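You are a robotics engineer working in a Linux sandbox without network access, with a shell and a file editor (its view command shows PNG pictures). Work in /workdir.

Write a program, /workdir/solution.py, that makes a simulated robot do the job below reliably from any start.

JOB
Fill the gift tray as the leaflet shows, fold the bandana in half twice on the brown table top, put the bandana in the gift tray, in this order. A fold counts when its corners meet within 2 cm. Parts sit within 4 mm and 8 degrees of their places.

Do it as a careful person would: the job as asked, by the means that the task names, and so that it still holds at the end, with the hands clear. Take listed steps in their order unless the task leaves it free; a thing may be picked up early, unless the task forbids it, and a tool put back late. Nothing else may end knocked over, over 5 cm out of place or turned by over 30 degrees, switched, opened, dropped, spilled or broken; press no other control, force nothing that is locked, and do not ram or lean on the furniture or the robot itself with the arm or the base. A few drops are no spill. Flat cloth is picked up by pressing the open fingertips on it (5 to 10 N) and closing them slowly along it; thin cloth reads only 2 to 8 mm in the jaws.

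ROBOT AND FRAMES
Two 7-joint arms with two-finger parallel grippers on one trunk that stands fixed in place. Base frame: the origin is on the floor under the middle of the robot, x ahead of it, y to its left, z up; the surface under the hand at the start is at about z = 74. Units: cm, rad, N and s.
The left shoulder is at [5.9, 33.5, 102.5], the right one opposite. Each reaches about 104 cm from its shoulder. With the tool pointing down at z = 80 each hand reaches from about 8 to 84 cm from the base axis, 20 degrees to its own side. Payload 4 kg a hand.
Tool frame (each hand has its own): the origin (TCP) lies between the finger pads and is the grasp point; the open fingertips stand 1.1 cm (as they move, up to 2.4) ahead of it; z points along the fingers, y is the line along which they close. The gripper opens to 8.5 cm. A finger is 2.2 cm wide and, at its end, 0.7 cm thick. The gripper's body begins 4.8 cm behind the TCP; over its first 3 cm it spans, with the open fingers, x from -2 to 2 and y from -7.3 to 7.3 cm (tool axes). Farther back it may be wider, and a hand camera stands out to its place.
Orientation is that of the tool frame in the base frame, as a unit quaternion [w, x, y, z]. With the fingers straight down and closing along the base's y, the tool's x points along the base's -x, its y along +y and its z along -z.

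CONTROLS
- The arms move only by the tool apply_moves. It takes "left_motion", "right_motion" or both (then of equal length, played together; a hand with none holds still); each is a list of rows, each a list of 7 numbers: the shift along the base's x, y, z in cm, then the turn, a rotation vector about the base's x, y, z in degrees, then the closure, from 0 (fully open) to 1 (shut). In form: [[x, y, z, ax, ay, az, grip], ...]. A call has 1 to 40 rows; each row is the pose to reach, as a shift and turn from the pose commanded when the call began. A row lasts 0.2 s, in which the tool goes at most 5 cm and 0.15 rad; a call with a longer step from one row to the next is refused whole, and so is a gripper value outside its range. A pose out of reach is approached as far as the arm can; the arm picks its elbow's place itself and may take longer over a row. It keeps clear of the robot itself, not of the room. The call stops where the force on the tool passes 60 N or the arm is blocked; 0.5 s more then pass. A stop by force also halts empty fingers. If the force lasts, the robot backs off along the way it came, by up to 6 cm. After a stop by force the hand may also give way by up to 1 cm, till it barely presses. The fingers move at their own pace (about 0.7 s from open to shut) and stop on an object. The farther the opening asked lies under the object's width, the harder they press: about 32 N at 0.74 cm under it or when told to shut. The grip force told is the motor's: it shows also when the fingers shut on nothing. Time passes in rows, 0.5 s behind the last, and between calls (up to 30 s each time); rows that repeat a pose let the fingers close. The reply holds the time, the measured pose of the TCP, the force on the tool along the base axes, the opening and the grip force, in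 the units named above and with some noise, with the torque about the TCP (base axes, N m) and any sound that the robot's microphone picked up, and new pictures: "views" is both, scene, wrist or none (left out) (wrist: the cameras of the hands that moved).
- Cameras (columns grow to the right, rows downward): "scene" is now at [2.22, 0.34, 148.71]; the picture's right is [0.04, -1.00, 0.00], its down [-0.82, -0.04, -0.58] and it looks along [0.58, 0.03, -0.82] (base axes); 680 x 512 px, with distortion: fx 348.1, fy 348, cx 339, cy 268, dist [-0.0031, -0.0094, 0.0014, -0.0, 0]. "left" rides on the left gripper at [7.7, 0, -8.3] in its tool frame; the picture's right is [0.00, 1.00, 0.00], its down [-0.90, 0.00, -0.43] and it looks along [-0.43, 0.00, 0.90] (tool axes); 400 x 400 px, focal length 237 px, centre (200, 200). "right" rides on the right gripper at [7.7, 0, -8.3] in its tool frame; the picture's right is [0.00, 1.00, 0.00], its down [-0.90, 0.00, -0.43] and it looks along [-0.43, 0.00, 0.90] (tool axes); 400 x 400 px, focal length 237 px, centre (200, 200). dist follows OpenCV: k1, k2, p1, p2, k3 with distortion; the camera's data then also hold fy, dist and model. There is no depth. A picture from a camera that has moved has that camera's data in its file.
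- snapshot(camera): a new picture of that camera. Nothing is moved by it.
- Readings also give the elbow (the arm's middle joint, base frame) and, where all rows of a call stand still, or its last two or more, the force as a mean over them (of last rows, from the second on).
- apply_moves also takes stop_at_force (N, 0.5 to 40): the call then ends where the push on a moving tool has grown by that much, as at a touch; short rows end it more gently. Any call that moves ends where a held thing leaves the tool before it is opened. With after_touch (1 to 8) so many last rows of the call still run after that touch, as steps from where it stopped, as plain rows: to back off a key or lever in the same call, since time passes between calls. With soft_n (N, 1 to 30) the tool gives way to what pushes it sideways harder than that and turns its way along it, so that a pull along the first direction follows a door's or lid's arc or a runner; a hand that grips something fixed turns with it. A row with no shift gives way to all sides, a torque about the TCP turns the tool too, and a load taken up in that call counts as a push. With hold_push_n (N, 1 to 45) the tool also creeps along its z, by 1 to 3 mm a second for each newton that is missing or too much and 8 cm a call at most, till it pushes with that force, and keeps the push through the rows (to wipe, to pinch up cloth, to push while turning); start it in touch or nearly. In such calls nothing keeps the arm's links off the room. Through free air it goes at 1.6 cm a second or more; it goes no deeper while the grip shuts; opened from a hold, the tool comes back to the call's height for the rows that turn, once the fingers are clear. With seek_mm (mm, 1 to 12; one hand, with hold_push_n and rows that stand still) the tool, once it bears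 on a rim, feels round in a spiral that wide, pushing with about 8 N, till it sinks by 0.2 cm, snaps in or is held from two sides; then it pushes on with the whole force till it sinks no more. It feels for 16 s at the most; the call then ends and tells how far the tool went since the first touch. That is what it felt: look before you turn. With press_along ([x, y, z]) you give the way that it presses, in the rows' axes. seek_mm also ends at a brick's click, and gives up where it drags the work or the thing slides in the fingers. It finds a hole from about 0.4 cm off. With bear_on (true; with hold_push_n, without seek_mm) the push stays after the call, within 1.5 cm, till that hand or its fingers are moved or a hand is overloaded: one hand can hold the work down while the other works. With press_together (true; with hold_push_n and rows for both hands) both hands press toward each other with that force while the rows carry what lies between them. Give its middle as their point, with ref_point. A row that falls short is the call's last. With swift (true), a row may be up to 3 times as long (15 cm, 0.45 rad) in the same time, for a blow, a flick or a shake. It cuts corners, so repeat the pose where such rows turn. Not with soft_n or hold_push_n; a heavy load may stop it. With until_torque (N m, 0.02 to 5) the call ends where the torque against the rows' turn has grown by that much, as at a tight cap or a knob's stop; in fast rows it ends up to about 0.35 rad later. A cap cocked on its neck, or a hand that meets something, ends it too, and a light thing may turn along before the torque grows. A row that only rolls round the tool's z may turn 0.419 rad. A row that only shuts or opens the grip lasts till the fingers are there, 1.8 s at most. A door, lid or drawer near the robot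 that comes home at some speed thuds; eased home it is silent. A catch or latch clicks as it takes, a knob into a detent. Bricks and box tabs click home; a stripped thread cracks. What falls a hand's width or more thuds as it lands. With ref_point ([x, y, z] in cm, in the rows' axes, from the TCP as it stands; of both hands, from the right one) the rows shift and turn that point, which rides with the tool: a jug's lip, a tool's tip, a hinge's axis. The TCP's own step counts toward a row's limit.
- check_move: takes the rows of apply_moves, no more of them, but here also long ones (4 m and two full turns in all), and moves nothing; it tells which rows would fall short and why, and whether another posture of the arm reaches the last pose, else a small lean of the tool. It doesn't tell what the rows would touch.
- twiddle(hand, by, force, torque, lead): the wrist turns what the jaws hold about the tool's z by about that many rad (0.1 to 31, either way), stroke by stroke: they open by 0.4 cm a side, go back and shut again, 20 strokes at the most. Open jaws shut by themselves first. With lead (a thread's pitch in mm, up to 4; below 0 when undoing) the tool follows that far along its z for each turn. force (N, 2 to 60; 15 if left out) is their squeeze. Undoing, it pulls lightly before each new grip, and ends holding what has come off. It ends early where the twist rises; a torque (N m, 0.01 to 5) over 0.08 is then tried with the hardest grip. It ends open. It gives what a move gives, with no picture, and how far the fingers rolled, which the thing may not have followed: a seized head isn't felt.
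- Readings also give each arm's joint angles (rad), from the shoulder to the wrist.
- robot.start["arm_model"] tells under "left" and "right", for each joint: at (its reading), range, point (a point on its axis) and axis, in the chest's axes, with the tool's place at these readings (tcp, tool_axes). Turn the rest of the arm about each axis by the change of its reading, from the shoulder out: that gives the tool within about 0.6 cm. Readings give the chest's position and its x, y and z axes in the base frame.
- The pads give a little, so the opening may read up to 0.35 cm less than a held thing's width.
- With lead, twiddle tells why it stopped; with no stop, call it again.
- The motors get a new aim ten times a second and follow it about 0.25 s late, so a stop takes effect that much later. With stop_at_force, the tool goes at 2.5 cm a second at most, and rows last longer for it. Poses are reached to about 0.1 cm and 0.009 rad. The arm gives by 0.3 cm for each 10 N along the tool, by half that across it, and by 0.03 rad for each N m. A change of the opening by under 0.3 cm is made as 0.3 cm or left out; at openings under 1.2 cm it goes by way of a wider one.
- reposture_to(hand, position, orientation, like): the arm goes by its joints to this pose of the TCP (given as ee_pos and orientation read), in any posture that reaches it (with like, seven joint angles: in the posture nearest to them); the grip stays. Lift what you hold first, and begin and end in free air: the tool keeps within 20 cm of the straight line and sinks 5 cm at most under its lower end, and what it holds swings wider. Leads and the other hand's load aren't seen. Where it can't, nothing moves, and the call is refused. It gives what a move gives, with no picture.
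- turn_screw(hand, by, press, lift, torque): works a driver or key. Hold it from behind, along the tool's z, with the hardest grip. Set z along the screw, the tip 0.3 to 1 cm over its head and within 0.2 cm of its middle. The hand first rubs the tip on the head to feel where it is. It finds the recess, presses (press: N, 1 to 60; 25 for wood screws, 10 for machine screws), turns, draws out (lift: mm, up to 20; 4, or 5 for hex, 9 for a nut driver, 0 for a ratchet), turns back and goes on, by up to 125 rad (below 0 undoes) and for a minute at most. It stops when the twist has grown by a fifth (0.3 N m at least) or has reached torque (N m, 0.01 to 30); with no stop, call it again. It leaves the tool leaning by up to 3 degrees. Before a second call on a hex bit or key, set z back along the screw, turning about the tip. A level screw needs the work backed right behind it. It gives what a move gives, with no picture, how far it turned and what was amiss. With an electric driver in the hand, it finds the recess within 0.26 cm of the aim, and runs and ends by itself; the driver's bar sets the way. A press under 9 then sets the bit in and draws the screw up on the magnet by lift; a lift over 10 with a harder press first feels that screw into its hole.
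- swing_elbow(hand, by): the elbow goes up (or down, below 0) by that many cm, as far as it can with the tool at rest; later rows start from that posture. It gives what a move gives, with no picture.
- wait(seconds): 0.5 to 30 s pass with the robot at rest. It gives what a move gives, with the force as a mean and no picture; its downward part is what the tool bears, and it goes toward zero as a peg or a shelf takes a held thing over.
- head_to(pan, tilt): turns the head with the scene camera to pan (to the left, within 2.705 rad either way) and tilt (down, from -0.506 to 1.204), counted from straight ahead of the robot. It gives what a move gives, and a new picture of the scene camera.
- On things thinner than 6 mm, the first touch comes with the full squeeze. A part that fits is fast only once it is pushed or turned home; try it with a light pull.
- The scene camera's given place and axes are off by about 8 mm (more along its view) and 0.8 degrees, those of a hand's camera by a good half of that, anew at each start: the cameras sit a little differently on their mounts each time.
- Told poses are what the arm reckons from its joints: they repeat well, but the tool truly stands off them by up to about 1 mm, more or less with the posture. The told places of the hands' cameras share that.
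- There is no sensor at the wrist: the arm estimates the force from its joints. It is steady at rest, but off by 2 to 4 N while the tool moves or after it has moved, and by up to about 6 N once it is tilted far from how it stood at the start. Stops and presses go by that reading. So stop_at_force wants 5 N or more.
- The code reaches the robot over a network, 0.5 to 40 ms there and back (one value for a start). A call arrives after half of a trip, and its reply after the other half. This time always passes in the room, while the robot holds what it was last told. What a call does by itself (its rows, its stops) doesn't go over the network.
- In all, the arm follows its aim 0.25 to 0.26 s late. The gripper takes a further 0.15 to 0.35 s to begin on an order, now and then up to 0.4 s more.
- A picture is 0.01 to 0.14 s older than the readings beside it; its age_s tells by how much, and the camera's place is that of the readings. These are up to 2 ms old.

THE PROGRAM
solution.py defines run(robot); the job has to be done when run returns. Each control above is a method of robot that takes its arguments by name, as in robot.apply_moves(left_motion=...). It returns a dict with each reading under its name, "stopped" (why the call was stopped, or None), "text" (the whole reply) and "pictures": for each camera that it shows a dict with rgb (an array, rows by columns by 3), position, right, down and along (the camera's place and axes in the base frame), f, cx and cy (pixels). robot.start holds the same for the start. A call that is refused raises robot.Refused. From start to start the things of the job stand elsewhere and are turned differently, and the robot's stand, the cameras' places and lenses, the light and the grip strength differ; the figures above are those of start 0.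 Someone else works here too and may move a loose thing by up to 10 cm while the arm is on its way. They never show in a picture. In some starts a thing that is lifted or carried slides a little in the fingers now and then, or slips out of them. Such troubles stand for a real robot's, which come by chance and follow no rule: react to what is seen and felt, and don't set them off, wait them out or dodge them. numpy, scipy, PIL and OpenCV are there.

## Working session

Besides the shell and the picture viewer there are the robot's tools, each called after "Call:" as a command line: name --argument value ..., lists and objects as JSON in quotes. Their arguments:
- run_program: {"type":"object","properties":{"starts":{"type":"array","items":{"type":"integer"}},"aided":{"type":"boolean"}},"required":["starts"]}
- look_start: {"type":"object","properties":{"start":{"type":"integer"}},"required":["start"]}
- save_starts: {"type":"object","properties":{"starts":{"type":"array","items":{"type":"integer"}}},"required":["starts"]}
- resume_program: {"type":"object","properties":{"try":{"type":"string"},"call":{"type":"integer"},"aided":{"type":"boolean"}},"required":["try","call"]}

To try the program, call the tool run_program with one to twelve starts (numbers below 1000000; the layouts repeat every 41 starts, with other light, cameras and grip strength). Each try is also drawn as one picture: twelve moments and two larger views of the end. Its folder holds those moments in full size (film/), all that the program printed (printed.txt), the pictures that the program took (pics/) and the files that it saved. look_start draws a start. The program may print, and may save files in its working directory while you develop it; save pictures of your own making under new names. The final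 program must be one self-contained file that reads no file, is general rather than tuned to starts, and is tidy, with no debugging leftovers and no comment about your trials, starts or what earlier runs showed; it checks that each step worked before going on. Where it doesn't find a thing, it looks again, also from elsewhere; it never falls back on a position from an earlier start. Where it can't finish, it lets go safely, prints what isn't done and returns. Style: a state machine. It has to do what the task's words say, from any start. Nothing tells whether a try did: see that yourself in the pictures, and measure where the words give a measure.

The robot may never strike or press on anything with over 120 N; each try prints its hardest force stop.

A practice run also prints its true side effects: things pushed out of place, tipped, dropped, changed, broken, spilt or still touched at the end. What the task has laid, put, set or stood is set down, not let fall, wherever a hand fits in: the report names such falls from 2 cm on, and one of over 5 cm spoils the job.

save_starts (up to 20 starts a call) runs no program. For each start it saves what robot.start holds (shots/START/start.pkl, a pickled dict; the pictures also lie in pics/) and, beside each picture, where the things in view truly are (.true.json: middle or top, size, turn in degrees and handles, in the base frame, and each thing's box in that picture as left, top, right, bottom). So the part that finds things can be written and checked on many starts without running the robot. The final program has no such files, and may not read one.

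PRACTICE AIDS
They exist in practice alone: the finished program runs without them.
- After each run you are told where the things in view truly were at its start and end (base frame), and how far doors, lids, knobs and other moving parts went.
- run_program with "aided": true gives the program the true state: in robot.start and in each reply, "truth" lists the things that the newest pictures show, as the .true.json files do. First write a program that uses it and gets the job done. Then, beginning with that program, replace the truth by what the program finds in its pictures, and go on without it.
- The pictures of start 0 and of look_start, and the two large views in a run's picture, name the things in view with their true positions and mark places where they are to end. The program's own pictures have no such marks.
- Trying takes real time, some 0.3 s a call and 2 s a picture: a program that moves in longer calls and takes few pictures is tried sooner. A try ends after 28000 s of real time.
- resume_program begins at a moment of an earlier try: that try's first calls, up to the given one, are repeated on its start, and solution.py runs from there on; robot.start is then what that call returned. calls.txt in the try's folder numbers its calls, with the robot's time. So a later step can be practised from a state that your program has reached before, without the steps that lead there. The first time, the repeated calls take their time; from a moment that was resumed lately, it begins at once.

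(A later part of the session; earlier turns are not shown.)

```bash
cd /workdir; cat src/g_cloth.py
```

```text
# ---------------------------------------------------------------- handling the bandana

HELD = 5.                                           # how much of the folded bandana the fingers gather to draw it
FILLED = Solid(0, 10.3, (TRAY_SIZE[0], 7.8), 0, 8)  # the end of the tray that the parts take up


class Outline:
    """The bandana as one picture shows it lying at about the level z: its border, its four corners and its area."""

    def __init__(self, view, z):
        self.view, self.z = view, z
        borders = cv2.findContours(view.cloth().astype(np.uint8), cv2.RETR_EXTERNAL, cv2.CHAIN_APPROX_NONE)[0]
        pixels = max(borders, key=cv2.contourArea, default=np.zeros((1, 1, 2), int))[:, 0]
        self.border = view.ground(pixels, z)
        flat = self.border[:, :2].astype(np.float32)
        self.area, self.corners = cv2.contourArea(flat), at_level(cv2.boxPoints(cv2.minAreaRect(flat)), z)
        hidden = view.cover({})[pixels[:, 1], pixels[:, 0]] | ~view.inside(pixels, 2)
        self.whole = self.area > 60 and hidden.mean() < .02
        for band in (2, 1) if self.whole else ():
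            self.corners = np.array([self.corner(*np.roll(self.corners, -k, 0)[[0, 1, 3]], band) for k in range(4)])
        self.middle = self.corners.mean(0)

    def corner(self, point, one, other, band):
        """Where the two stretches of the border cross that run from about this point toward its two neighbours."""
        lines = []
        for end in (one, other):
            along, aside, _ = frame(*point, heading(end - point)).inv(self.border).T
            near = (along > 1) & (along < .45 * norm(end - point)) & (np.abs(aside) < band)
            if near.sum() < 8:
                return point
            dx, dy, x, y = cv2.fitLine(self.border[near, :2].astype(np.float32), cv2.DIST_L1, 0, .01, .01).ravel()
            lines.append((-dy, dx, dx * y - dy * x))
        return at_height(np.linalg.lstsq(np.array(lines)[:, :2], np.array(lines)[:, 2], rcond=None)[0], self.z)

    def halving(self, toward):
        """The frame of the middle line that runs across this heading, and the size along and across that heading."""
        sides = np.roll(self.corners, -1, 0) - self.corners
        a, b, c, d = np.roll(self.corners, -np.argmax(sides @ towards(toward)), 0)
        across = (c + d - a - b) / 2
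        return frame(*self.middle[:2], TABLE, nearest_turn(heading(across) + 90, toward, 180)), vec(norm(b + c - a - d) / 2, norm(across))

    def folds(self):
        """How often the bandana is folded in half, by the lengths of its sides; None if they fit no neat fold."""
        sides = np.sort(norm(np.roll(self.corners, -1, 0) - self.corners, axis=1))
        print('  sides', sides, self.area)  #D
        for count, halves, (under, over) in ((0, (2, 2, 2, 2), (5, 2)), (1, (1, 1, 2, 2), (2.2, 1.5)), (2, (1, 1, 1, 1), (2.2, 1.5))):
            excess = sides - np.multiply(halves, CLOTH_SIDE / 2)
            if -under < excess.min() and excess.max() < over:
                return count
        return None

    def dots(self):
        """The middles of the pattern's white dots."""
        view = self.view
        _, _, blobs, middles = cv2.connectedComponentsWithStats((view.cloth() & ~view.colour['teal']).astype(np.uint8))
        points = view.ground(middles, self.z)
        across, down = (norm(view.ground(middles + step, self.z) - points, axis=1) for step in np.eye(2))
        area = blobs[:, cv2.CC_STAT_AREA] * across * down
        return points[(area > .55) & (area < 2) & (blobs[:, cv2.CC_STAT_AREA] > .55 * blobs[:, 2:4].max(1) ** 2)]

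    def middle_line(self, toward, span):
        """As halving, but through the cloth's own middle at two places span apart, which the dots tell whatever its wrinkles.

        Also tells how much slack lies between these places."""
        line, size = self.halving(toward)
        dots = line.inv(self.dots())[:, :2]
        offsets, strays = dots - DOT_PITCH * np.round(dots / DOT_PITCH), []
        for place in (-span / 2, span / 2):
            weights = np.exp(-(norm(dots - (0, place), axis=1) / 8) ** 2) * (np.abs(offsets[:, 0]) < 1.1)
            if (weights > .25).sum() < 4:
                raise Trouble('the pattern of the bandana is not to be made out')
            strays.append(np.polyfit(dots[:, 1] - place, offsets, 1, w=weights)[1])
        (shift, _), (skew, slack) = np.mean(strays, 0), strays[0] - strays[1]
        print('  dots', len(dots), np.array(strays).ravel(), size)  #D
        return line @ frame(shift, 0, 0, np.degrees(skew / span)), size[1], slack

    def unmoved_in(self, view):
        """Whether a later picture shows the pattern in the same place."""
        points = self.middle + np.array(list(itertools.product(*[np.arange(-22, 22, .4)] * 2, [0])))
        points = points[view.sees(points, {}) & self.view.sees(points, {}) & (norm(points - view.eye.p, axis=1) < 26)]
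        then, now = (v.sample(v.project(points)[None], v.colour['teal'].astype(np.float32))[0] for v in (self.view, view))
        print('  unmoved', len(points), likeness(then, now))  #D
        return likeness(then, now) > .6


def likeness(a, b):
    return unit(a - a.mean()) @ unit(b - b.mean()) if len(a) else 0.


def symmetry(view, line, most):
    """How well the pattern's two halves agree about a frame's y axis, which may be turned by most degrees."""
    white = cv2.GaussianBlur((view.cloth() & ~view.colour['teal'] & ~view.colour['black']).astype(np.float32), (0, 0), 3)
    grid, hidden = np.array(list(itertools.product(np.arange(3, 10, .25), np.arange(-14, 14, .25), [0]))), view.cover({}).astype(np.float32)

    def agreement(angle, shift):
        pixels = np.array([view.project((line @ frame(shift, 0, 0, angle))(grid * (side, 1, 1))) for side in (1, -1)])
        return likeness(*view.sample(pixels, white)[:, (view.inside(pixels) & (view.sample(pixels, hidden) < .1)).all(0)])

    best = 0, 0
    for scale in (1, .2):
        angles, shifts = np.clip(best[0] + scale * np.linspace(-most, most, 11), -most, most), best[1] + scale * np.linspace(-1.2, 1.2, 13)
        best = max(itertools.product(angles, shifts), key=lambda guess: agreement(*guess))
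    print('! sym %.1f %.2f %.2f' % (*best, agreement(*best)))  #D
    return agreement(*best)


class Crease:
    """A fold line in the fingers, and the way that it is to take.

    hands tells for each hand its place along the line, its lean along it and the side that it faces. A waypoint is
    the x, y and z of the fingertips' middle, the heading in which the line leads, and how far the fingers tilt back."""

    def __init__(self, body, hands, opening, take, lift, lay):
        self.body, self.hands, self.opening = body, hands, opening
        self.take, self.lift, self.lay = vec(*take), np.array(lift, float), np.array(lay, float)

    def spread(self, by):
        """The same with the hands farther apart."""
        hands = {hand: (place + np.sign(place) * by / 2, lean, side) for hand, (place, lean, side) in self.hands.items()}
        return Crease(self.body, hands, self.opening, self.take, self.lift, self.lay)

    def tool(self, hand, waypoint, opening):
        place, lean, side = self.hands[hand]
        line = frame(*waypoint[:4]).shifted(1.1 * abs(np.sin(np.radians(lean))) * UP)
        axes = line.R @ turn((0, waypoint[4], 0)) @ turn((lean, 0, 0)) @ turn((0, 0, 90 * side)) @ FINGERS_DOWN
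        return Frame(line((0, place, 0)) - axes[:, 2] * tip_reach(opening), axes)

    def ways(self, waypoints, opening=0., step=None):
        """Each hand's stances at the waypoints, or at every step between them."""
        if step:
            counts = [int(max(norm((b - a)[:3]) / step, np.abs((b - a)[3:]).max() / 5)) + 2 for a, b in zip(waypoints, waypoints[1:])]
            waypoints = np.vstack([np.linspace(a, b, n)[1:] for a, b, n in zip(waypoints, waypoints[1:], counts)])
        ways = {}
        for hand in self.hands:
            yaw = self.body.arms[hand].stance(self.tool(hand, self.take, 0), 0).yaw - self.take[3]
            ways[hand] = [Stance.of(self.tool(hand, waypoint, opening), yaw + waypoint[3], opening) for waypoint in waypoints]
        return ways

    def strain(self):
        """How awkward the way is for the arms; without end where one can't reach or would come too near the trunk."""
        cost = 0
        for hand, waypoint in itertools.product(self.hands, [self.take, self.lift[-1], *self.lay]):
            arm, tool = self.body.arms[hand], self.tool(hand, waypoint, 0)
            span, twist = arm.span(tool), self.ways([waypoint])[hand][0].yaw - arm.bearing(tool.p) - 180
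            if not ARM_SPAN[0] + 3 < span < ARM_SPAN[1] or norm(tool((0, 0, -WRIST_TO_TCP))[:2]) < 27 or abs(twist) > 170:
                return np.inf
            cost += (max(span - 64, 40 - span, 0) / 8) ** 2 + (twist / 170) ** 4 + (self.hands[hand][1] / 40) ** 2
        return cost


def draping(end, length, tilts):
    """The waypoints by which a hanging length of cloth brushes the table, so that it trails, and is laid."""
    steps = (length + 6.3, length + 1.8, tilts[0]), (length - 1.7, length - 1.2, tilts[0]), (0, 1, tilts[1])
    return [(*(end[:2] - back * towards(end[2])[:2]), TABLE + height, end[2], tilt) for back, height, tilt in steps]


class Folder:
    """Folds the bandana by lifting its middle line and laying it down trailing, and carries it by its last crease."""

    def __init__(self, body, scene):
        self.body, self.scene = body, scene
        self.place, self.leading, self.folds = scene.cloth_middle, 180., 0   # leading: the heading of its last crease

    def outline(self):
        """Looks at the bandana from above, from place after place until one picture shows all of it."""
        for further, spin in ((0, 0), (5, 0), (10, 30), (16, -90), (24, 90)):
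            yaw = nearest_turn(self.leading - self.body.arms['right'].bearing(self.place), 180, 180 if self.folds == 1 else 90)
            view = self.scene.look(at_height(self.place, TABLE), (44, 24, 24)[self.folds] + further, yaw + spin)
            outline = Outline(view, self.scene.floor(self.place[None]).item() + (.12, .4, .6)[self.folds])
            print('  outline', outline.whole, round(outline.area), outline.corners[:, :2].ravel())  #D
            if outline.area > 60:
                self.place = outline.middle
            if outline.whole:
                return outline
        raise Trouble('the bandana is not to be seen whole')

    def free_ends(self, ideal, headings, run, width):
        """Places and headings (x, y, heading) to which the cloth can be laid over bare table, the best first."""
        scene, ends = self.scene, []
        swept = np.array([(x, y, 1) for x in np.linspace(-run, 2.5, 7) for y in np.linspace(-width / 2, width / 2, 7)])
        for x, y, toward in itertools.product(range(36, 76, 2), range(-24, 33, 4), headings):
            points = frame(x, y, TABLE, toward)(swept)
            if scene.on_table(points[[0, 6, -7, -1]]) and scene.clearance(points) > 2.9:
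                ends.append(vec(x, y, toward))
        return sorted(ends, key=ideal)

    def clears(self, crease, length, width):
        """Whether the hands, and the cloth while it hangs from them, keep off the things all along the way."""
        fingers = np.vstack(hand_points(2))
        way = np.vstack([np.linspace(a, b, 4) for a, b in zip([crease.lift[-1], *crease.lay], crease.lay)])
        hanging = np.array([(x, y, z) for x in (-2, 2) for y in np.linspace(-width / 2, width / 2, 7) for z in (-length - 1, -length / 2)])
        return (all(self.scene.clearance(crease.tool(hand, waypoint, 0)(fingers)) > .6 for hand in crease.hands for waypoint in way)
                and all(self.scene.clearance(frame(*waypoint[:4])(hanging)) > .5 for waypoint in way[:4]))

    def approach(self, crease):
        """The ways by which the hands, one after the other, come beside their places, and then together over them."""
        ways = {hand: [self.body.stance(hand)] for hand in crease.hands}
        over = crease.ways([crease.take + (0, 0, 5, 0, 0)], crease.opening)
        for hand in sorted(crease.hands, reverse=True):
            aside = over[hand][0].but(by=(-2, 8 if hand == 'left' else -8, 3))
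            for stance in self.scene.way(ways[hand][0], aside):
                for other, way in ways.items():
                    way.append(stance if other == hand else way[-1])
        return {hand: way[1:] + over[hand] for hand, way in ways.items()}

    def easiest(self, creases, length=0., width=0.):
        """Of the creases, each with a cost, the best that the arms can carry through; None if there is none."""
        ranked = sorted(((cost + crease.strain(), crease) for cost, crease in creases), key=lambda entry: entry[0])
        for cost, crease in ranked[:150]:
            if cost < np.inf and self.clears(crease, length, width):
                onward = crease.ways(np.vstack([crease.take, crease.lift, crease.lay]))
                ways = {hand: way + onward[hand] for hand, way in self.approach(crease).items()}
                if ('left' in ways or self.body.can_go('right', ways['right'])) and self.body.can_go_together(ways):
                    print('! crease', round(cost, 1), *[np.array(v) for v in crease.hands.values()], crease.take[[0, 1, 3]], crease.lay[-1][[0, 1, 3]])  #D
                    return crease
        return None

    def carry(self, crease, waypoints, step, opening=0., rest=0):
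        stopped = self.body.go(crease.ways(waypoints, opening, step), rest=rest)
        if stopped:
            raise Trouble(f'the hands were stopped at the bandana: {stopped}')

    def hover(self, crease, outline):
        """Brings the open hands over the line. False if the bandana has been moved meanwhile."""
        stopped = self.body.go(self.approach(crease))
        if stopped:
            raise Trouble(f'the hands did not get to the bandana: {stopped}')
        return outline.unmoved_in(self.body.view('right'))

    def knead(self, crease, pushes, waypoints, openings):
        """Presses the fingertips on the cloth and takes them slowly through the openings, the left hand a little ahead."""
        rows = {}
        for hand, push in pushes.items():
            way = [crease.ways([waypoint], opening)[hand][0] for waypoint, opening in zip(waypoints, openings)]
            pressing = [self.body.arms[hand].braced(stance, push) for stance in way]
            later = 2 * (hand == 'right')
            rows[hand] = ([pressing[0].but(by=.03 * push * UP)] + pressing[:1] * (2 + later) + pressing + pressing[-1:] * (3 - later)
                          + [way[-1].but(by=.3 * UP)] * 2)
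        self.body.send(rows, {})

    def pinch(self, crease, pushes, closing=None):
        """Gathers the cloth between the fingers, which shut along the waypoints closing if there are any."""
        closing = closing or [crease.take] * 9
        self.carry(crease, [crease.take + (0, 0, 5, 0, 0), closing[0] + (0, 0, .8, 0, 0)], 2, crease.opening)
        moved()  #D
        self.knead(crease, pushes, closing, np.linspace(crease.opening, 0, len(closing)))
        moved(crease)  #D

    def even(self, crease, most):
        """Whether each hand's picture shows that it has gathered as much cloth from one side as from the other."""
        line = frame(*crease.take[:4])
        return min(symmetry(self.body.view(hand), line @ frame(0, place, .2), most) for hand, (place, _, _) in crease.hands.items()) > .88

    def holds(self, crease, least, most=9.):
        return all(least < self.body.width(hand) < most for hand in crease.hands)

    def let_go(self, crease, waypoint, opening, onward=0.):
        """Opens the fingers, and draws them off the crease the way that they lean."""
        tilt = np.radians(waypoint[4])
        lifted = waypoint + (0, 0, opening / 2 * abs(np.sin(tilt)), 0, 0)
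        off = lifted + np.r_[(4 * np.sin(tilt) + onward) * towards(waypoint[3])[:2], 4 * np.cos(tilt), 0, 0]
        self.body.go(crease.ways([lifted], opening))
        self.body.go(crease.ways([off, off + (0, 0, 8, 0, -waypoint[4])], opening), step=2.5)

    def lift_and_lay(self, crease, least):
        """Lifts what the fingers have pinched and lays it down. False if it wasn't held, and has been left as it was."""
        low = crease.take + (crease.lift[0] - crease.take) * 3.5 / (crease.lift[0] - crease.take)[2]
        self.carry(crease, [crease.take, low], 1.5, rest=1)
        print('  low', [self.body.width(hand) for hand in crease.hands])  #D
        if not self.holds(crease, least):
            self.carry(crease, [low, crease.take + (0, 0, .7, 0, 0)], 1.5)
            return False
        self.carry(crease, [low, *crease.lift, crease.lay[0]], 2, rest=3)
        probe('hang', crease.lay[0][3])  #D
        self.carry(crease, crease.lay, 1.5)
        probe('laid', crease.lay[-1][3])  #D
        return True

    def finish(self, crease, held, least, slack=0.):
        """Lays the fold if it is well held, or else strokes the pinch out again; then takes the left hand away."""
        if held and self.lift_and_lay(crease.spread(slack), least):
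            self.let_go(crease.spread(slack), crease.lay[-1], 2.4)
            self.leading, self.folds = crease.lay[-1][3], self.folds + 1
            self.place = at_height(crease.lay[-1], TABLE) - 6 * towards(self.leading)
        else:
            print('! undo', [self.body.width(hand) for hand in crease.hands])  #D
            self.knead(crease, dict.fromkeys(crease.hands, 8), [crease.take] * 6, np.linspace(0, crease.opening + .8, 6))
            self.let_go(crease, crease.take + (0, 0, 1, 0, 0), crease.opening + .8)
        self.scene.park('left')

    def press(self, point, push=0., shift=np.zeros(3), spin=0.):
        """Presses the shut fingers on the bandana at a point, and slides and turns them. False if the hand can't do that."""
        arm, now, hand = self.body.arms['right'], self.body.stance('right'), np.vstack(hand_points(0))
        yaws = sorted((arm.bearing(point) + yaw for yaw in (180, 135, 225, 90, 270)), key=lambda yaw: abs(yaw - now.yaw))
        for lean, yaw in itertools.product((0, 15, 30, 45), yaws):
            down = Stance.by_tips(point, yaw, lean * level(point + shift / 2 - arm.shoulder), 0)
            down = down.but(by=(point[2] - down.tool(hand)[:, 2].min()) * UP)
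            end = Stance(down.p + shift, yaw + spin, down.lean, 0)
            over, way = down.but(by=6 * UP), [down, arm.braced(down, push), arm.braced(end, push), end, end.but(by=6 * UP)]
            if (all(self.scene.clearance(stance.tool(hand)) > .3 and arm.span(stance.tool) < ARM_SPAN[1] for stance in (down, end))
                    and self.body.can_go('right', self.scene.way(now, over) + way)):
                self.scene.travel('right', over, CRUISE - 4)
                self.body.move('right', *way, step=1)
                return True
        return False

    def draw_smooth(self, outline):
        """Draws the open bandana by its right side toward the middle of the table: it trails, and its wrinkles even out."""
        line, (_, width) = outline.halving(180)
        tow, facing, draws = width / 2 - 2.5, heading(line.R[:, 1]), []
        start = line((0, tow, .1))
        square = np.array(list(itertools.product(*[np.linspace(-width / 2, width / 2, 7)] * 2, [1])))
        for course, length in itertools.product(range(-130, -59, 5), range(7, 35, 3)):
            trailing = course + 2 * np.degrees(np.arctan(np.tan(np.radians(facing - course) / 2) * np.exp(-length / tow)))
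            shift = length * towards(course)
            end = frame(*(start + shift - tow * towards(trailing)), trailing)
            overhang = max(self.scene.table[0, 0] - end(square)[:, 0].min(), 0)
            if self.scene.clearance(end(square)) > 2.9:
                cost = ((end.p[0] - 53) / 14) ** 2 + ((end.p[1] - 6) / 8) ** 2 + ((trailing + 90) / 12) ** 2 + overhang ** 2
                draws.append((cost, shift, trailing - facing, end.p))
        for _, shift, spin, self.place in sorted(draws, key=lambda draw: draw[0]):
            if self.press(start, 4, shift, spin):
                print('! draw', line.p[:2], round(facing), self.place[:2], round(facing + spin), self.body.stance('right').lean)  #D
                return
        raise Trouble('the bandana cannot be drawn smooth')

    def first_fold(self, outline, attempt):
        """Both hands take the middle line near its ends, and lay the bandana toward the robot."""
        line, width, slack = outline.middle_line(180, 8 * DOT_PITCH)
        place, opening = CLOTH_SIDE / 2 - 2 - slack / 2, (3.2, 5.7)[attempt % 2]
        take, length, creases = vec(*line((0, 0, .1)), heading(line.R[:, 0]) % 360, 0), (CLOTH_SIDE - opening) / 2, []

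        def ideal(end):
            return (norm(end[:2] - (49, 4)) / 8) ** 2

        ends = self.free_ends(ideal, [180], 24, 35)[:16]
        for end, tilts, left, right in itertools.product(ends, ((15, 30), (30, 30), (15, 20)), (0, 15), (0, -15, -30)):
            hands = {'left': (-place, left, 1), 'right': (place, right, -1)}
            lay = draping(end, length, tilts)
            crease = Crease(self.body, hands, opening, take, [(*take[:2], lay[0][2], take[3], tilts[0])], lay)
            creases.append((ideal(end) + (30 - tilts[1]) / 5, crease))
        crease = self.easiest(creases, length, width)
        if crease is None:
            self.draw_smooth(outline)
        if crease is None or not self.hover(crease, outline):
            return self.scene.park('left')
        self.pinch(crease, {'left': 8, 'right': 8})
        self.finish(crease, self.holds(crease, .12) and (attempt > 3 or self.even(crease, 4)), .12, slack)

    def second_fold(self, outline, attempt):
        """The hands stand one behind the other on the middle line and take both layers."""
        line, width, _ = outline.middle_line(self.leading + 90, 9)
        opening = (6, 5.6, 6.4)[attempt % 3]
        take, length, creases = vec(*line((0, 0, .2)), heading(line.R[:, 0]) % 360, 0), (CLOTH_SIDE - opening) / 2 + 1, []

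        def ideal(end):
            return (norm(end[:2] - 12 * towards(end[2])[:2] - (53, 17)) / 8) ** 2

        ends = self.free_ends(ideal, [take[3]], 24, 20)[:20]
        for end, tilt, (left, right) in itertools.product(ends, (15, 30), ((0, 25), (10, 35), (20, 45))):
            hands = {'left': (width / 2 - 3.6, left, -1), 'right': (3.4 - width / 2, right, 1)}
            lay = draping(end, length, (tilt, 30))
            creases.append((ideal(end), Crease(self.body, hands, opening, take, [(*take[:2], lay[0][2], take[3], 0)], lay)))
        crease = self.easiest(creases, length, width)
        if crease is None:
            raise Trouble('there is no room for the second fold')
        if not self.hover(crease, outline):
            return self.scene.park('left')
        self.pinch(crease, {'left': 25, 'right': 15})
        self.finish(crease, self.holds(crease, .26, .7) and (attempt > 3 or self.even(crease, 2)), .26)

    def lanes(self, outline, tray):
        """The ways to draw the folded bandana over the table to a wall of the tray at this pose.

        Each is a cost, the frame of the bed, and the places and headings (x, y, heading) of the hand."""
        scene, (line, (size, width)), lanes = self.scene, outline.halving(self.leading), []
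        start, trail = line @ frame(size / 2 - HELD), size - HELD
        cloth = np.array(list(itertools.product(np.linspace(-trail, 2.5, 4), np.linspace(-width / 2, width / 2, 5), [1])))
        t = np.linspace(0, 1, 31)[:, None]
        for entry, run_up in itertools.product((0, 90, 180), (5, 12, 20)):
            bed = tray @ frame(0, BED_Y, TRAY_WALL, entry)
            a, b, c, d = start.p, start((8, 0, 0)), bed((-14 - run_up, 0, 0)), bed((-14, 0, 0))
            tail, lane = start((-.7 * trail, 0, 0)), []
            for point in (1 - t) ** 3 * a + 3 * t * (1 - t) * ((1 - t) * b + t * c) + t ** 3 * d:
                lane.append((*point[:2], nearest_turn(heading(point - tail), self.leading)))
                tail = point - .7 * trail * level(point - tail)
            askew, bend = angle_between(towards(lane[-1][2]), bed.R[:, 0]), np.ptp(np.array(lane)[:, 2])
            if askew > 22 or bend > 65:
                continue
            swept = np.vstack([frame(x, y, TABLE, toward)(cloth) for x, y, toward in lane[::3]])
            beyond = scene.table[0, 0] - swept[:, 0].min()
            if (beyond < 3.5 and FILLED.distance(tray.inv(swept)).min() > 1.5 and scene.clearance(swept, scene.tray, *scene.riders(scene.tray)) > 2
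                    and norm(np.vstack([swept, bed.p]) - self.body.arms['right'].shoulder, axis=1).max() < 92):
                lanes.append(((askew / 12) ** 2 + (bend / 45) ** 2 + max(beyond, 0) / 2, bed, lane[3::3]))
        return lanes

    def stow(self, outline):
        """One finger pins the folded bandana while the other gathers its crease. It is drawn into the tray with its end
        trailing all the way: hanging free, its layers would part."""
        tray, opening, creases = self.scene.placed[self.scene.tray], HELD + 1.2, []
        line, (size, _) = outline.halving(self.leading)
        closing = [vec(*line((size / 2 - HELD + w / 2, 0, .3)), heading(line.R[:, 0]), 0) for w in np.linspace(opening, 0, 9)]
        closing = [vec(*waypoint[:3], nearest_turn(waypoint[3], self.leading), 0) for waypoint in closing]
        for (cost, bed, lane), tilt, lean, side in itertools.product(self.lanes(outline, tray), (20, 0), (0, 15, -15, 30, -30), (1, -1)):
            toward, end = nearest_turn(heading(bed.R[:, 0]), lane[-1][2]), size / 2 - HELD + 1.2
            lift = [(x, y, TABLE + np.interp(norm((x, y) - bed.p[:2]), (14, 21), (7.4, 4.6)), course, tilt) for x, y, course in lane]
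            lay = [(*bed((x, 0, z)), toward, t) for x, z, t in ((-11, 7, tilt), (-8, 7, tilt), (end - 4, 4, 8), (end, 1, 8))]
            creases.append((cost + (20 - tilt) / 10, Crease(self.body, {'right': (0, lean, side)}, opening, closing[-1], lift, lay)))
        crease = self.easiest(creases)
        if crease is None:
            raise Trouble('there is no way into the tray')
        if not self.hover(crease, outline):
            return False
        self.pinch(crease, {'right': 20}, closing)
        laid = self.holds(crease, .33) and self.lift_and_lay(crease, .26)
        self.let_go(crease, crease.lay[-1] if laid else crease.take + (0, 0, .7, 0, 0), 2.6, 2)
        if laid:
            self.place, self.leading = tray((0, BED_Y, 0)), crease.lay[-1][3]
        return laid

    def overhang(self, outline):
        """How far the bandana reaches beyond its bed in the tray; below zero if it lies within."""
        bed = self.scene.placed[self.scene.tray] @ frame(0, BED_Y)
        return (np.abs(bed.inv(outline.border)[:, :2]) - (TRAY_SIZE[0] / 2 - TRAY_WALL, TRAY_SIZE[1] / 2 - TRAY_WALL + BED_Y)).max()

    def smooth(self, outline):
        """Pats the crease down that was gripped, and slides the bandana to the middle of its bed."""
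        line, (size, width) = outline.halving(self.leading)
        shift = at_height(self.scene.placed[self.scene.tray]((0, BED_Y, 0)) - outline.middle, 0)
        top = TRAY_WALL + .55
        self.press(line((size / 2 - 2, 0, top)))
        self.press(line((size / 2 - 2.5, 2.5 - width / 2, top)))
        if norm(shift) > 1:
            self.press(line((0, 0, top)) + 4 * unit(shift), shift=shift)

    def put_down(self):
        """Lowers whatever the hands hold of the bandana, and lets go."""
        holding = [hand for hand in HANDS if self.body.asked[hand] == 0 and self.body.width(hand) > .12]
        if holding:
            self.body.go({hand: [self.body.stance(hand).but(z=TABLE + 3.5)] for hand in holding}, step=.5, stop_at_force=8)
            self.place = self.body.tool(holding[0]).p
        self.body.go({hand: [self.body.stance(hand).but(opening=2.4)] for hand in HANDS})
```

```bash
cd /workdir; cat src/h_job.py
```

```text
# ---------------------------------------------------------------- the job

MOST_ATTEMPTS = 7                                   # at one state, for one part or fold


class Job:
    """The state machine. Each state does one step, checks it, and gives the state to go on with."""

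    def __init__(self, robot):
        self.body = Body(robot)
        self.scene = Scene(self.body)
        self.handler = Handler(self.body, self.scene)
        self.folder = self.part = self.outline = None
        self.drawn = self.stowed = self.bedded = False
        self.visits, self.attempt = collections.Counter(), 0

    def run(self):
        state = self.survey
        while state:
            key = state.__name__, self.part, self.folder and self.folder.folds
            self.attempt = self.visits[key]
            self.visits[key] += 1
            print('STATE', key[0], self.part and self.part.name, self.attempt); keep_state(self, key[0])  #D
            try:
                self.scene.unwind()
                state = state() if self.attempt < MOST_ATTEMPTS else self.give_up()
            except Exception as trouble:            # a step that failed, a refused call or a picture that makes no sense
                print(f'{key[0]}: {trouble}')
                print('!', key[0], self.part and self.part.name, str(trouble)[:90]); traceback.print_exc(file=sys.stdout)  #D
                state = self.recover if self.attempt < MOST_ATTEMPTS else None

    def waiting(self):
        """The parts that are not in their seats yet, in the leaflet's order."""
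        return [self.scene.things[name] for name in PARTS if self.scene.things[name] not in self.scene.hosts]

    # ---- filling the tray

    def survey(self):
        self.scene.survey(self.attempt)
        self.folder = Folder(self.body, self.scene)
        return self.find_parts

    def find_parts(self):
        for thing in self.waiting():
            if thing not in self.scene.placed:
                self.scene.locate(thing)
        return self.fetch_tray

    def fetch_tray(self):
        poses = self.handler.nearer_poses()
        if self.attempt > 3 or not any(map(self.handler.tray_way, poses)):
            return self.next_part
        self.handler.slide_tray(poses)
        self.scene.track_tray()
        return self.fetch_tray

    def next_part(self):
        self.part = next(iter(self.waiting()), None)
        return self.take_part if self.part else self.check_tray

    def take_part(self):
        """Grips the part so that it can be seated, or failing that so that it can be stood in a better place."""
        handler, thing = self.handler, self.part
        if thing not in self.scene.placed:
            self.scene.locate(thing)
        plan = handler.devise(thing, handler.seat_goals(thing))
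        if plan:
            plan.final = True
        plan = plan or handler.devise(thing, handler.free_goals(thing))
        if plan is None:
            raise Trouble(f'there is no way to grip the {thing.name}')
        if not handler.take(plan):
            return self.take_part
        handler.lift()
        return self.seat_part if plan.final else self.set_part_down

    def seat_part(self):
        return self.check_part if self.handler.seat() else self.set_part_down

    def set_part_down(self):
        self.handler.set_down()
        return self.take_part

    def check_part(self):
        """A part that doesn't show in its seat, not even after a new look at the whole tray, has to be sought."""
        scene, thing = self.scene, self.part
        if self.handler.sits(thing, self.handler.looks_at(thing)):
            return self.next_part
        print('! not seated', thing.name)  #D
        scene.track_tray()
        if not self.handler.sits(thing, self.handler.looks_at(thing)):
            print('! not seated twice', thing.name)  #D
            scene.forget(thing, scene.placed[thing].p)
        return self.next_part

    def check_tray(self):
        """All parts have to show in their seats still, but for the ring that lies under the other."""
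        view = self.scene.track_tray()
        for thing in [self.scene.things[name] for name in PARTS if name != 'gold ring']:
            if not self.handler.sits(thing, itertools.chain([view], self.handler.looks_at(thing))):
                print(f'the {thing.name} does not show in its seat')
                print('! unsure', thing.name)  #D
        off_centre = abs(self.handler.misfit(self.scene.insert)[0][0]) > .27
        return self.centre_insert if off_centre and self.attempt < 3 else self.check_bandana

    def centre_insert(self):
        print('! centre', self.handler.misfit(self.scene.insert)[0])  #D
        self.handler.centre_insert()
        return self.check_tray

    # ---- the bandana

    def check_bandana(self):
        """Tells from a picture how far the bandana has got."""
        folder = self.folder
        self.outline = folder.outline()
        folds = self.outline.folds()
        probe('seen%s' % folds, folder.leading)  #D
        if folds == 2 and folder.overhang(self.outline) < 4 or self.stowed:
            return self.smooth_bandana
        if folds is None or folds > folder.folds:
            print('the bandana does not lie neatly')
            print('! untidy', np.sort(norm(np.roll(self.outline.corners, -1, 0) - self.outline.corners, axis=1)))  #D
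            folds = folder.folds
        folder.folds = folds
        return (self.fold_once if self.drawn else self.draw_bandana, self.fold_again, self.turn_tray)[folds]

    def draw_bandana(self):
        self.folder.draw_smooth(self.outline)
        self.drawn = True
        return self.check_bandana

    def fold_once(self):
        self.folder.first_fold(self.outline, self.attempt)
        return self.check_bandana

    def fold_again(self):
        self.folder.second_fold(self.outline, self.attempt)
        return self.check_bandana

    def turn_tray(self):
        """Sees to it that the folded bandana can be drawn to a wall of its bed."""
        self.scene.track_tray()
        if self.folder.lanes(self.outline, self.scene.placed[self.scene.tray]):
            return self.stow_bandana
        self.handler.slide_tray(pose for pose in self.handler.turned_poses()
                                if any(cost < 3 for cost, _, _ in self.folder.lanes(self.outline, pose)))
        return self.turn_tray

    def stow_bandana(self):
        self.stowed = self.folder.stow(self.outline)
        return self.check_bandana

    def smooth_bandana(self):
        self.scene.confirm(self.scene.tray, self.outline.view) or self.scene.track_tray()
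        if self.attempt and self.folder.overhang(self.outline) < .4 * (self.attempt - 1):
            self.bedded = True
            return self.return_tray
        self.folder.smooth(self.outline)
        return self.check_bandana

    def return_tray(self):
        """A tray that the hand has moved goes back to its place."""
        home, pose = self.handler.tray_home, self.scene.placed[self.scene.tray]
        if home is None or norm(home.p - pose.p) < 3.5 and angle_between(home.R[:, 0], pose.R[:, 0]) < 20:
            return self.finish
        self.handler.slide_tray(home.shifted(short * level(pose.p - home.p)) for short in (0, 1.5, 3))
        self.scene.track_tray()
        return self.return_tray

    # ---- ending, and getting over a step that failed

    def finish(self):
        self.scene.park('right')
        print('the tray is filled, and the folded bandana lies in it')

    def free_hands(self):
        body, handler = self.body, self.handler
        if handler.grip is not None and body.holds('right'):
            self.scene.track_tray()
            handler.set_down()
        elif handler.grip is not None:
            self.scene.forget(handler.plan.thing, body.tool('right').p)
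            handler.let_go(WIDE_OPEN / 2)
        elif self.folder:
            self.folder.put_down()
        self.scene.park(*HANDS)

    def recover(self):
        self.free_hands()
        if self.folder is None:
            return self.survey
        self.scene.track_tray()
        return self.find_parts if self.waiting() else self.return_tray if self.bedded else self.check_bandana

    def give_up(self):
        left = [f'seating the {thing.name}' for thing in self.waiting()]
        left += ['the first fold', 'the second fold'][self.folder.folds if self.folder else 0:]
        left += ['putting the tray back' if self.bedded else 'laying the bandana in its bed']
        print('not done: ' + ', '.join(left))
        print('! GAVE UP', left[0])  #D
        if self.body.holds('right') or self.body.holds('left'):
            self.body.go({hand: [self.body.stance(hand).but(z=TABLE + 2.5)] for hand in HANDS if self.body.holds(hand)}, step=.5, stop_at_force=6)
        self.body.go({hand: [self.body.stance(hand).but(opening=min(self.body.width(hand) + 2, WIDE_OPEN))] for hand in HANDS})
        self.scene.park(*HANDS)


def run(robot):
    Job(robot).run()
```

```bash
cd /workdir; cat src/c_vision.py
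```

```text
# ---------------------------------------------------------------- seeing

def tip_reach(opening):
    """How far the fingertips stand ahead of the TCP."""
    return np.sqrt(32.66 - (opening / 2 - .55) ** 2) - 3.255


def finger_shades(opening):
    """Boxes in the tool frame that cover all that the palm and the fingers hide from the hand's camera."""
    tip, palm = tip_reach(opening), Solid(0, 0, (3.6, 7), -8, -4.9)
    return [palm] + [Solid(0, side * (opening / 2 + middle), size, tip - far, tip - near) for side in (-1, 1)
                     for middle, size, far, near in ((.6, (2.6, 1.6), 2, -.2), (1., (2.8, 2.4), 4, 1.2), (1.9, (3.6, 4.2), 7.5, 3))]


class Camera:
    """What is learnt about one camera: the error of its mount (cm, degrees), and how it shows the table's brown."""

    def __init__(self):
        self.mount, self.calibrated, self.brown = np.zeros(6), False, None


class View:
    """One picture, with the camera that took it, its hand's tool at that moment, and points along the arms in view."""

    def __init__(self, picture, camera, tool=None, opening=0., limbs=()):
        axes = np.array([picture['right'], picture['down'], picture['along']]).T
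        self.told = Frame(picture['position'], Rotation.from_matrix(axes).as_matrix())
        self.camera, self.tool, self.limbs = camera, tool, limbs
        self.shades = finger_shades(opening) if tool else []
        self.f, self.centre = vec(picture['f'], picture.get('fy', picture['f'])), vec(picture['cx'], picture['cy']) - .5
        rgb = np.asarray(picture['rgb'], np.float32)
        if picture.get('dist') is not None:
            lens = np.array([[self.f[0], 0, self.centre[0]], [0, self.f[1], self.centre[1]], [0, 0, 1]])
            rgb = cv2.undistort(rgb, lens, vec(*picture['dist']))
        self.rgb, self.size = cv2.GaussianBlur(rgb, (0, 0), .7), vec(*rgb.shape[1::-1])
        if camera.brown is None:
            camera.brown = self.table_colour()

    def colour(self):
        """A mask for each colour, told by red and blue against green and by brightness, all against the table's."""
        logs = np.log(self.rgb + 4) - self.camera.brown
        red, blue, light = logs[..., 0] - logs[..., 1], logs[..., 2] - logs[..., 1], logs.mean(2)
        brown = (np.abs(red) < .12) & (np.abs(blue + 1.7 * red) < .15)
        return {
            'brown': brown,
            'gold': (blue + 2 * red < -.21) & (blue < -.04) & (red > -.2) & (red < .3),
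            'green': (red < -.2) & (blue < np.minimum(-.25 - red, .15)),
            'teal': (red < -.62) & (blue > .22) & (blue < .52),
            'blue': (red < -.1) & (blue > .2 + .7 * np.minimum(-red, .3) + .25 * np.maximum(-.45 - red, 0)),
            'red': (red > .05) & (blue > .08) & (blue + red > .28),
            'pale': (red > -.45) & (red < -.13) & (blue > .02) & (blue < .43) & (light > -.1),
            'black': (light < -.6) & (red < -.1) & (blue > .05) & (blue < .4)}

    @property
    def eye(self):
        return self.told @ Frame(self.camera.mount[:3], turn(self.camera.mount[3:]))

    def logs_at(self, points):
        pixels = self.project(points)
        return np.log(self.sample(pixels[None, self.inside(pixels)])[0] + 4)

    def table_colour(self):
        """The commonest brown in the direction of the table top."""
        found = self.logs_at(np.array(list(itertools.product(range(35, 90), range(-65, 45), [TABLE])), float))
        tint, middle = found[:, [0, 2]] - found[:, [1]], vec(.33, -.38)
        for width in (.18, .13, .1, .1):
            apart = norm(tint - middle, axis=1)
            chosen = apart <= max(width, np.quantile(apart, .05))
            middle = np.median(tint[chosen], 0)
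        return np.median(found[chosen], 0)

    def take_colours_from(self, tray_pose):
        """The table's sheen shifts its colour in close views; the tray's matt floor is the steadier standard."""
        floor = np.array(list(itertools.product(range(-6, 7), range(-8, 9), [TRAY_WALL])), float)
        self.camera.brown = np.median(self.logs_at(tray_pose(floor)), 0) - (.58, .815, 1.)

    def project(self, points):
        q = self.eye.inv(points)
        return q[..., :2] / np.maximum(q[..., 2:], .5) * self.f + self.centre

    def inside(self, pixels, margin=1):
        return ((pixels >= margin) & (pixels <= self.size - 1 - margin)).all(-1)

    def ground(self, pixels, z):
        """Where the rays of these pixels meet the level z."""
        eye = self.eye
        rays = np.c_[(pixels - self.centre) / self.f, np.ones(len(pixels))] @ eye.R.T
        return eye.p + rays * ((z - eye.p[2]) / np.minimum(rays[:, 2], -.05))[:, None]

    def sample(self, pixels, image=None):
        pixels = pixels.astype(np.float32)
        return cv2.remap(self.rgb if image is None else image, pixels[..., 0], pixels[..., 1], cv2.INTER_CUBIC,
                         borderMode=cv2.BORDER_REPLICATE)

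    def sees(self, points, placed, own=None):
        """Which points are in the picture and hidden neither by the fingers nor by the placed things."""
        eye, seen = self.eye.p, self.inside(self.project(points), 4)
        for thing, pose in placed.items():
            local, origin = pose.inv(points), pose.inv(eye)
            for solid in thing.solids:
                seen &= ~solid.hides(local, origin, -.09 if thing is own else .1)
        for solid in self.shades:
            seen &= ~solid.hides(self.tool.inv(points), self.tool.inv(eye))
        return seen

    def cover(self, placed):
        """A mask of the pixels that the arms, the fingers and the placed things take up."""
        mask = np.zeros(self.rgb.shape[:2], np.uint8)
        corners = np.array(list(itertools.product((-1, 1), repeat=3)))
        shapes = [(pose, solid, 3 if thing.name == 'leaflet' else .3) for thing, pose in placed.items() for solid in thing.solids]
        for pose, solid, margin in shapes + [(self.tool, solid, 0) for solid in self.shades]:
            points = pose(solid.mid + corners * (solid.half + margin))
            if self.eye.inv(points)[:, 2].max() > 1:
                cv2.fillConvexPoly(mask, cv2.convexHull(np.round(self.project(points)).astype(np.int32)), 1)
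        for point in self.limbs:
            depth = self.eye.inv(point)[2]
            if depth > 12:
                cv2.circle(mask, np.round(self.project(point)).astype(int).tolist(), int(8 * self.f[0] / depth), 1, -1)
        return mask > 0

    def cloth(self):
        """A mask of the bandana with its white pattern."""
        teal = cv2.morphologyEx(self.colour['teal'].astype(np.uint8), cv2.MORPH_OPEN, np.ones((2, 2), np.uint8))
        near = cv2.morphologyEx(teal, cv2.MORPH_CLOSE, np.ones((15, 15), np.uint8))
        return ndimage.binary_fill_holes(near)


class Finder:
    """Finds a thing by colour: a pose is good where its shape covers its colours and just outside they end."""

    def __init__(self, thing, views, others):
        self.thing, self.views, self.maps = thing, views, []
        colours = [solid.colour for solid in thing.looks]
        for view in views:
            unknown = view.cover(others) | view.colour['black'] | view.cloth()
            against = np.where(view.colour['brown'], -1, -.3)
            self.maps.append(np.array([np.pad(np.where(view.colour[c], 1, against) * ~unknown, 1) for c in colours]))
        self.skins = [self.skin(0), self.skin(.7 * thing.grain)]

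    def skin(self, grow):
        skins = [solid.grown(grow).skin(self.thing.grain) for solid in self.thing.looks]
        parts = [(points, areas, np.full(len(points), index)) for index, (points, areas) in enumerate(skins)]
        points, areas, colour = (np.concatenate(column) for column in zip(*parts))
        scatter = np.random.default_rng(0).uniform(-.4, .4, points.shape) * self.thing.grain
        return points + np.cross(scatter, areas / norm(areas, axis=1, keepdims=True)), areas, colour

    def rate(self, R, p):
        """For each pose its score, and the share of its visible area that shows its colours."""
        sums = np.zeros((2, 3, len(p)))
        for view, evidence in zip(self.views, self.maps):
            eye = view.eye
            spin, shift = (eye.R.T @ R).astype(np.float32), eye.inv(p).astype(np.float32)
            for k, (points, areas, colour) in enumerate(self.skins):
                q = spin @ points.T.astype(np.float32) + shift[:, :, None]
                depth = np.maximum(q[:, 2], 2)
                area = np.maximum(-((spin @ areas.T.astype(np.float32)) * q).sum(1), 0) / depth ** 3 * view.f[0] ** 2
                u, v = (np.clip(q[:, i] / depth * view.f[i] + view.centre[i] + 1.5, 0, view.size[i] + 1).astype(int) for i in (0, 1))
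                found = evidence[colour, v, u]
                sums[k] += (area * found).sum(1), (area * (found > 0)).sum(1), (area * (found != 0)).sum(1)
        (score, coloured, seen), (_, coloured_wide, seen_wide) = sums
        spill = np.clip((coloured_wide - coloured) / np.maximum(seen_wide - seen, .15 * seen + 1), 0, 1)
        return score + .3 * coloured - 1.2 * spill * coloured, coloured / (seen + 10)

    def spots(self, z, rng):
        """Places at the level z within the blobs of the thing's colour; those in a blob of about its size count most."""
        spots, chances = [], []
        for view, evidence in zip(self.views, self.maps):
            _, labels, blobs, centres = cv2.connectedComponentsWithStats((evidence[0, 1:-1, 1:-1] > 0).astype(np.uint8))
            v, u = np.nonzero(labels)
            inward = rng.uniform(size=(len(u), 1)) ** .3
            spots.append(view.ground(np.c_[u, v] * (1 - inward) + centres[labels[v, u]] * inward, z))
            area = blobs[labels[v, u], cv2.CC_STAT_AREA] * (norm(spots[-1] - view.eye.p, axis=1) / view.f[0]) ** 2
            ratio = area / (4 * self.thing.looks[0].half[0] * self.thing.looks[0].half[1])
            chances.append(np.minimum(3 * ratio, 1) / np.maximum(ratio / 3, 1) ** 2)
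        return np.vstack(spots), np.concatenate(chances)

    def search(self, allowed, floor=lambda spots: TABLE, rests=None, rng=np.random.default_rng(0)):
        """The best pose whose place passes the test allowed, with its score and share; None if nothing shows."""
        best = None
        for rest in rests or self.thing.rests[:1]:
            middle = rest(self.thing.looks[0].mid)
            spots, chances = self.spots(TABLE + middle[2], rng)
            chances = chances * allowed(spots)
            if not chances.any():
                continue
            count = int(np.clip(np.count_nonzero(chances), 400, 2500))
            tries = np.c_[spots[rng.choice(len(spots), count, p=chances / chances.sum()), :2], rng.uniform(0, 360, count)]
            tries[:, :2] -= (Rotation.from_euler('z', tries[:, 2:], degrees=True).apply(middle))[:, :2]
            for spread in (2., 1.4, 1., .7, .5, .3, .2, .12, .07):
                R = Rotation.from_euler('z', tries[:, 2:], degrees=True).as_matrix()
                p = np.c_[tries[:, :2], np.zeros(len(tries)) + floor(tries[:, :2])] + R @ rest.p
                score, share = self.rate(R @ rest.R, p)
                order = np.argsort(-np.where(allowed(p), score, -np.inf))[:int(4 + 25 * spread)]
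                top = (score[order[0]], share[order[0]], Frame(p[order[0]], R[order[0]] @ rest.R))
                scatter = spread * self.thing.grain * vec(1, 1, 50 / self.thing.radius)
                tries = np.vstack([tries[order], np.repeat(tries[order], 8, 0) + rng.normal(size=(8 * len(order), 3)) * scatter])
                tries[len(order)::4, 2] += 90 * (spread > .9)
            if best is None or top[0] > best[0]:
                best = top
        return best


class Match:
    """The edges of a picture that lie nearest to the visible edges of a thing, within about sigma pixels."""

    def __init__(self, view, thing, placed, sigma):
        self.view, self.thing, pose = view, thing, placed[thing]
        rays = thing.edges[:, :3] - pose.inv(view.eye.p)
        end_on = np.abs((rays * thing.edges[:, 3:]).sum(1)) > .95 * norm(rays, axis=1)
        edges = thing.edges[view.sees(pose(thing.edges[:, :3]), placed, thing) & ~end_on]
        self.points, self.count, self.agreeing = edges[:, :3], len(edges), 0
        if not len(edges):
            return
        pixels = view.project(pose(self.points))
        along = view.project(pose(self.points + .05 * edges[:, 3:])) - pixels
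        self.normals = along[:, ::-1] * (1, -1) / np.maximum(norm(along, axis=1, keepdims=True), 1e-9)
        steps = np.arange(-3 * sigma - 1, 3 * sigma + 1.01, .5)
        profile = view.sample(pixels[:, None] + self.normals[:, None] * steps[:, None])
        change, steps = profile[:, 2:] - profile[:, :-2], steps[1:-1]
        slope = norm(change, axis=2)
        if thing.pale:
            slope *= (change[..., 2] > 0) | (edges[:, 5:] > 0)
        peak = np.pad((slope[:, 1:-1] >= slope[:, 2:]) & (slope[:, 1:-1] >= slope[:, :-2]), ((0, 0), (1, 1)))
        k = np.clip((peak * np.minimum(slope, 30) * np.exp(-.5 * (steps / sigma) ** 2)).argmax(1), 1, len(steps) - 2)
        rows = np.arange(len(k))
        before, top, after = slope[rows, k - 1], slope[rows, k], slope[rows, k + 1]
        offset = steps[k] + .25 * (before - after) / np.minimum(before - 2 * top + after, -1e-6) * peak[rows, k]
        self.pixels = pixels + self.normals * offset[:, None]
        self.weights = np.clip((top - 3) / 12, 0, 1) * peak[rows, k]
        self.agreeing = int(((self.weights > .2) & (np.abs(offset) < 1.3)).sum())

    def linear(self, pose):
        """The misses in pixels, and how they change with the thing's pose and with the camera's mount."""
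        eye, points = self.view.eye, pose(self.points)
        q = eye.inv(points)
        across = self.normals * self.view.f / q[:, 2:]
        a = np.c_[across, -(across * q[:, :2]).sum(1) / q[:, 2]]
        world = a @ eye.R.T
        miss = ((self.view.project(points) - self.pixels) * self.normals).sum(1)
        return miss, np.c_[world, np.radians(np.cross(points - pose.p, world))], -np.c_[a, np.radians(np.cross(q, a))]


def freedom(shifts, turns, axes=np.eye(3)):
    """How far a pose may be off along and about the given axes (cm, degrees), as the weights of a prior."""
    return np.kron(np.eye(2), axes) @ np.diag(1 / np.r_[shifts, turns] ** 2) @ np.kron(np.eye(2), axes.T)


ON_THE_TABLE = freedom((3, 3, .02), (.02, .02, 30))


def solve(matches, placed, priors, sigma, camera=None):
    """Moves the things in priors (thing: expected pose and freedom), and the camera's mount, onto the matches."""
    slot = {thing: np.arange(6) + 6 * k + 6 for k, thing in enumerate(priors)}
    for _ in range(3):
        H, g = np.zeros((6 + 6 * len(slot),) * 2), np.zeros(6 + 6 * len(slot))
        H[:6, :6] = np.eye(6) * (3 if camera else 1e12)
        g[:6] = 3 * camera.mount if camera else 0
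        for thing, (expected, weight) in priors.items():
            H[np.ix_(slot[thing], slot[thing])] = weight
            g[slot[thing]] = weight @ np.r_[placed[thing].p - expected.p, turn_of(placed[thing].R @ expected.R.T)]
        for match in matches:
            if match.count:
                miss, by_pose, by_mount = match.linear(placed[match.thing])
                J, index = np.c_[by_mount, by_pose], np.r_[:6, slot[match.thing]]
                weight = match.weights / (1 + (miss / (.6 * sigma)) ** 2) ** 2
                H[np.ix_(index, index)] += J.T @ (weight[:, None] * J)
                g[index] += J.T @ (weight * miss)
        step = -np.linalg.solve(H, g)
        for thing, index in slot.items():
            placed[thing] = placed[thing].shifted(step[index[:3]]).turned(step[index[3:]])
        if camera:
            camera.mount = camera.mount + step[:6]


def fit(views, placed, priors, camera=None, sigmas=(4, 3, 2, 1.4, 1)):
    """Fits the things in priors to the pictures' edges. Tells for each how many edge points agree, and their share."""
    catch = min(view.f[0] / norm(view.eye.p - placed[thing].p) * thing.pale for view in views for thing in priors)
    for sigma in [wide for wide in (10, 6.5) if wide < catch] + list(sigmas):
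        matches = [Match(view, thing, placed, sigma) for view in views for thing in priors]
        solve(matches, placed, priors, sigma, camera)
    result = {}
    for thing in priors:
        agreeing, count = np.sum([(m.agreeing, m.count) for m in matches if m.thing is thing], 0)
        result[thing] = agreeing, agreeing / max(count, 1)
    return result


def find_leaflet(view, others):
    """The leaflet's pose by its foot: a pale line as long as itself, with bare table before it and beside it."""
    x, y = np.meshgrid(np.arange(30, 130, .5), np.arange(-100, 60, .5), indexing='ij')
    pixels, known = view.project(np.stack([x, y, 0 * x + TABLE], -1)), ~view.cover(others) & ~view.cloth()
    contrast = view.sample(pixels, (known * (view.colour['pale'] * 1. - view.colour['brown'])).astype(np.float32)) * view.inside(pixels)
    offsets, best = np.stack(np.meshgrid(*[np.arange(-30, 30.1, .5)] * 2, 0, indexing='ij'), -1)[:, :, 0], (.55, None)
    for yaw in range(-130, -49, 2):
        along, behind, _ = np.moveaxis(frame(yaw=yaw).inv(offsets), -1, 0)
        face, front = (np.abs(along) < 20.5) & (behind > 0) & (behind < 1.5), (np.abs(along) < 21) & (behind < 0) & (behind > -1.5)
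        beside = (np.abs(along) > 22) & (np.abs(along) < 27) & (behind > 0) & (behind < 1.5)
        score = cv2.filter2D(contrast, -1, .4 * face / face.sum() - .3 * front / front.sum() - .3 * beside / beside.sum())
        k = np.unravel_index(score.argmax(), score.shape)
        if score[k] > best[0]:
            best = score[k], frame(x[k], y[k], TABLE, yaw) @ Frame(R=turn((-27, 0, 0)))
    print('  leaflet', best[0], best[1] and (best[1].p, heading(best[1].R[:, 0])))  #D
    return best[1]


def divider_slip(view, pose):
    """How far the held divider is off this pose along itself, by where its gold ends under the camera."""
    end, steps = np.sign(pose.inv(view.eye.p)[0]), np.arange(-1.6, 1.61, .04)
    pixels = view.project(pose([[(end * (10.45 + step), 0, z) for step in steps] for z in (0, 3.56)]))
    gold = view.sample(pixels, view.colour['gold'].astype(np.float32)).min(0)
    last = np.argmax(np.cumsum(gold - .5))
    return end * steps[last] if 5 < last < len(steps) - 5 and view.inside(pixels[:, last + 4]).all() else 0.


def rib_signs(views, placed, tray):
    """How much more the tray's walls show ribs where its pose expects them than at the other end."""
    signs = []
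    for end in (1, -1):
        total = 1e-6
        for view, side in itertools.product(views, (-1, 1)):
            grid = np.stack(np.meshgrid(side * np.linspace(10.1, 10.4, 4), end * (SLOT_Y + np.arange(-2, 2.01, .1)), (2.4, 2.95),
                                        indexing='ij'), -1)
            points = placed[tray](grid.transpose(0, 2, 1, 3).reshape(8, -1, 3))
            if view.sees(points[-1], {t: pose for t, pose in placed.items() if t is not tray}).all():
                light = np.log(view.sample(view.project(points)).mean(2) + 4).reshape(4, 2, -1).mean(0)
                total += np.abs(light - ndimage.gaussian_filter1d(light, 6, mode='nearest'))[:, 6:-6].mean()
        signs.append(total)
    return signs[0] / signs[1]
```

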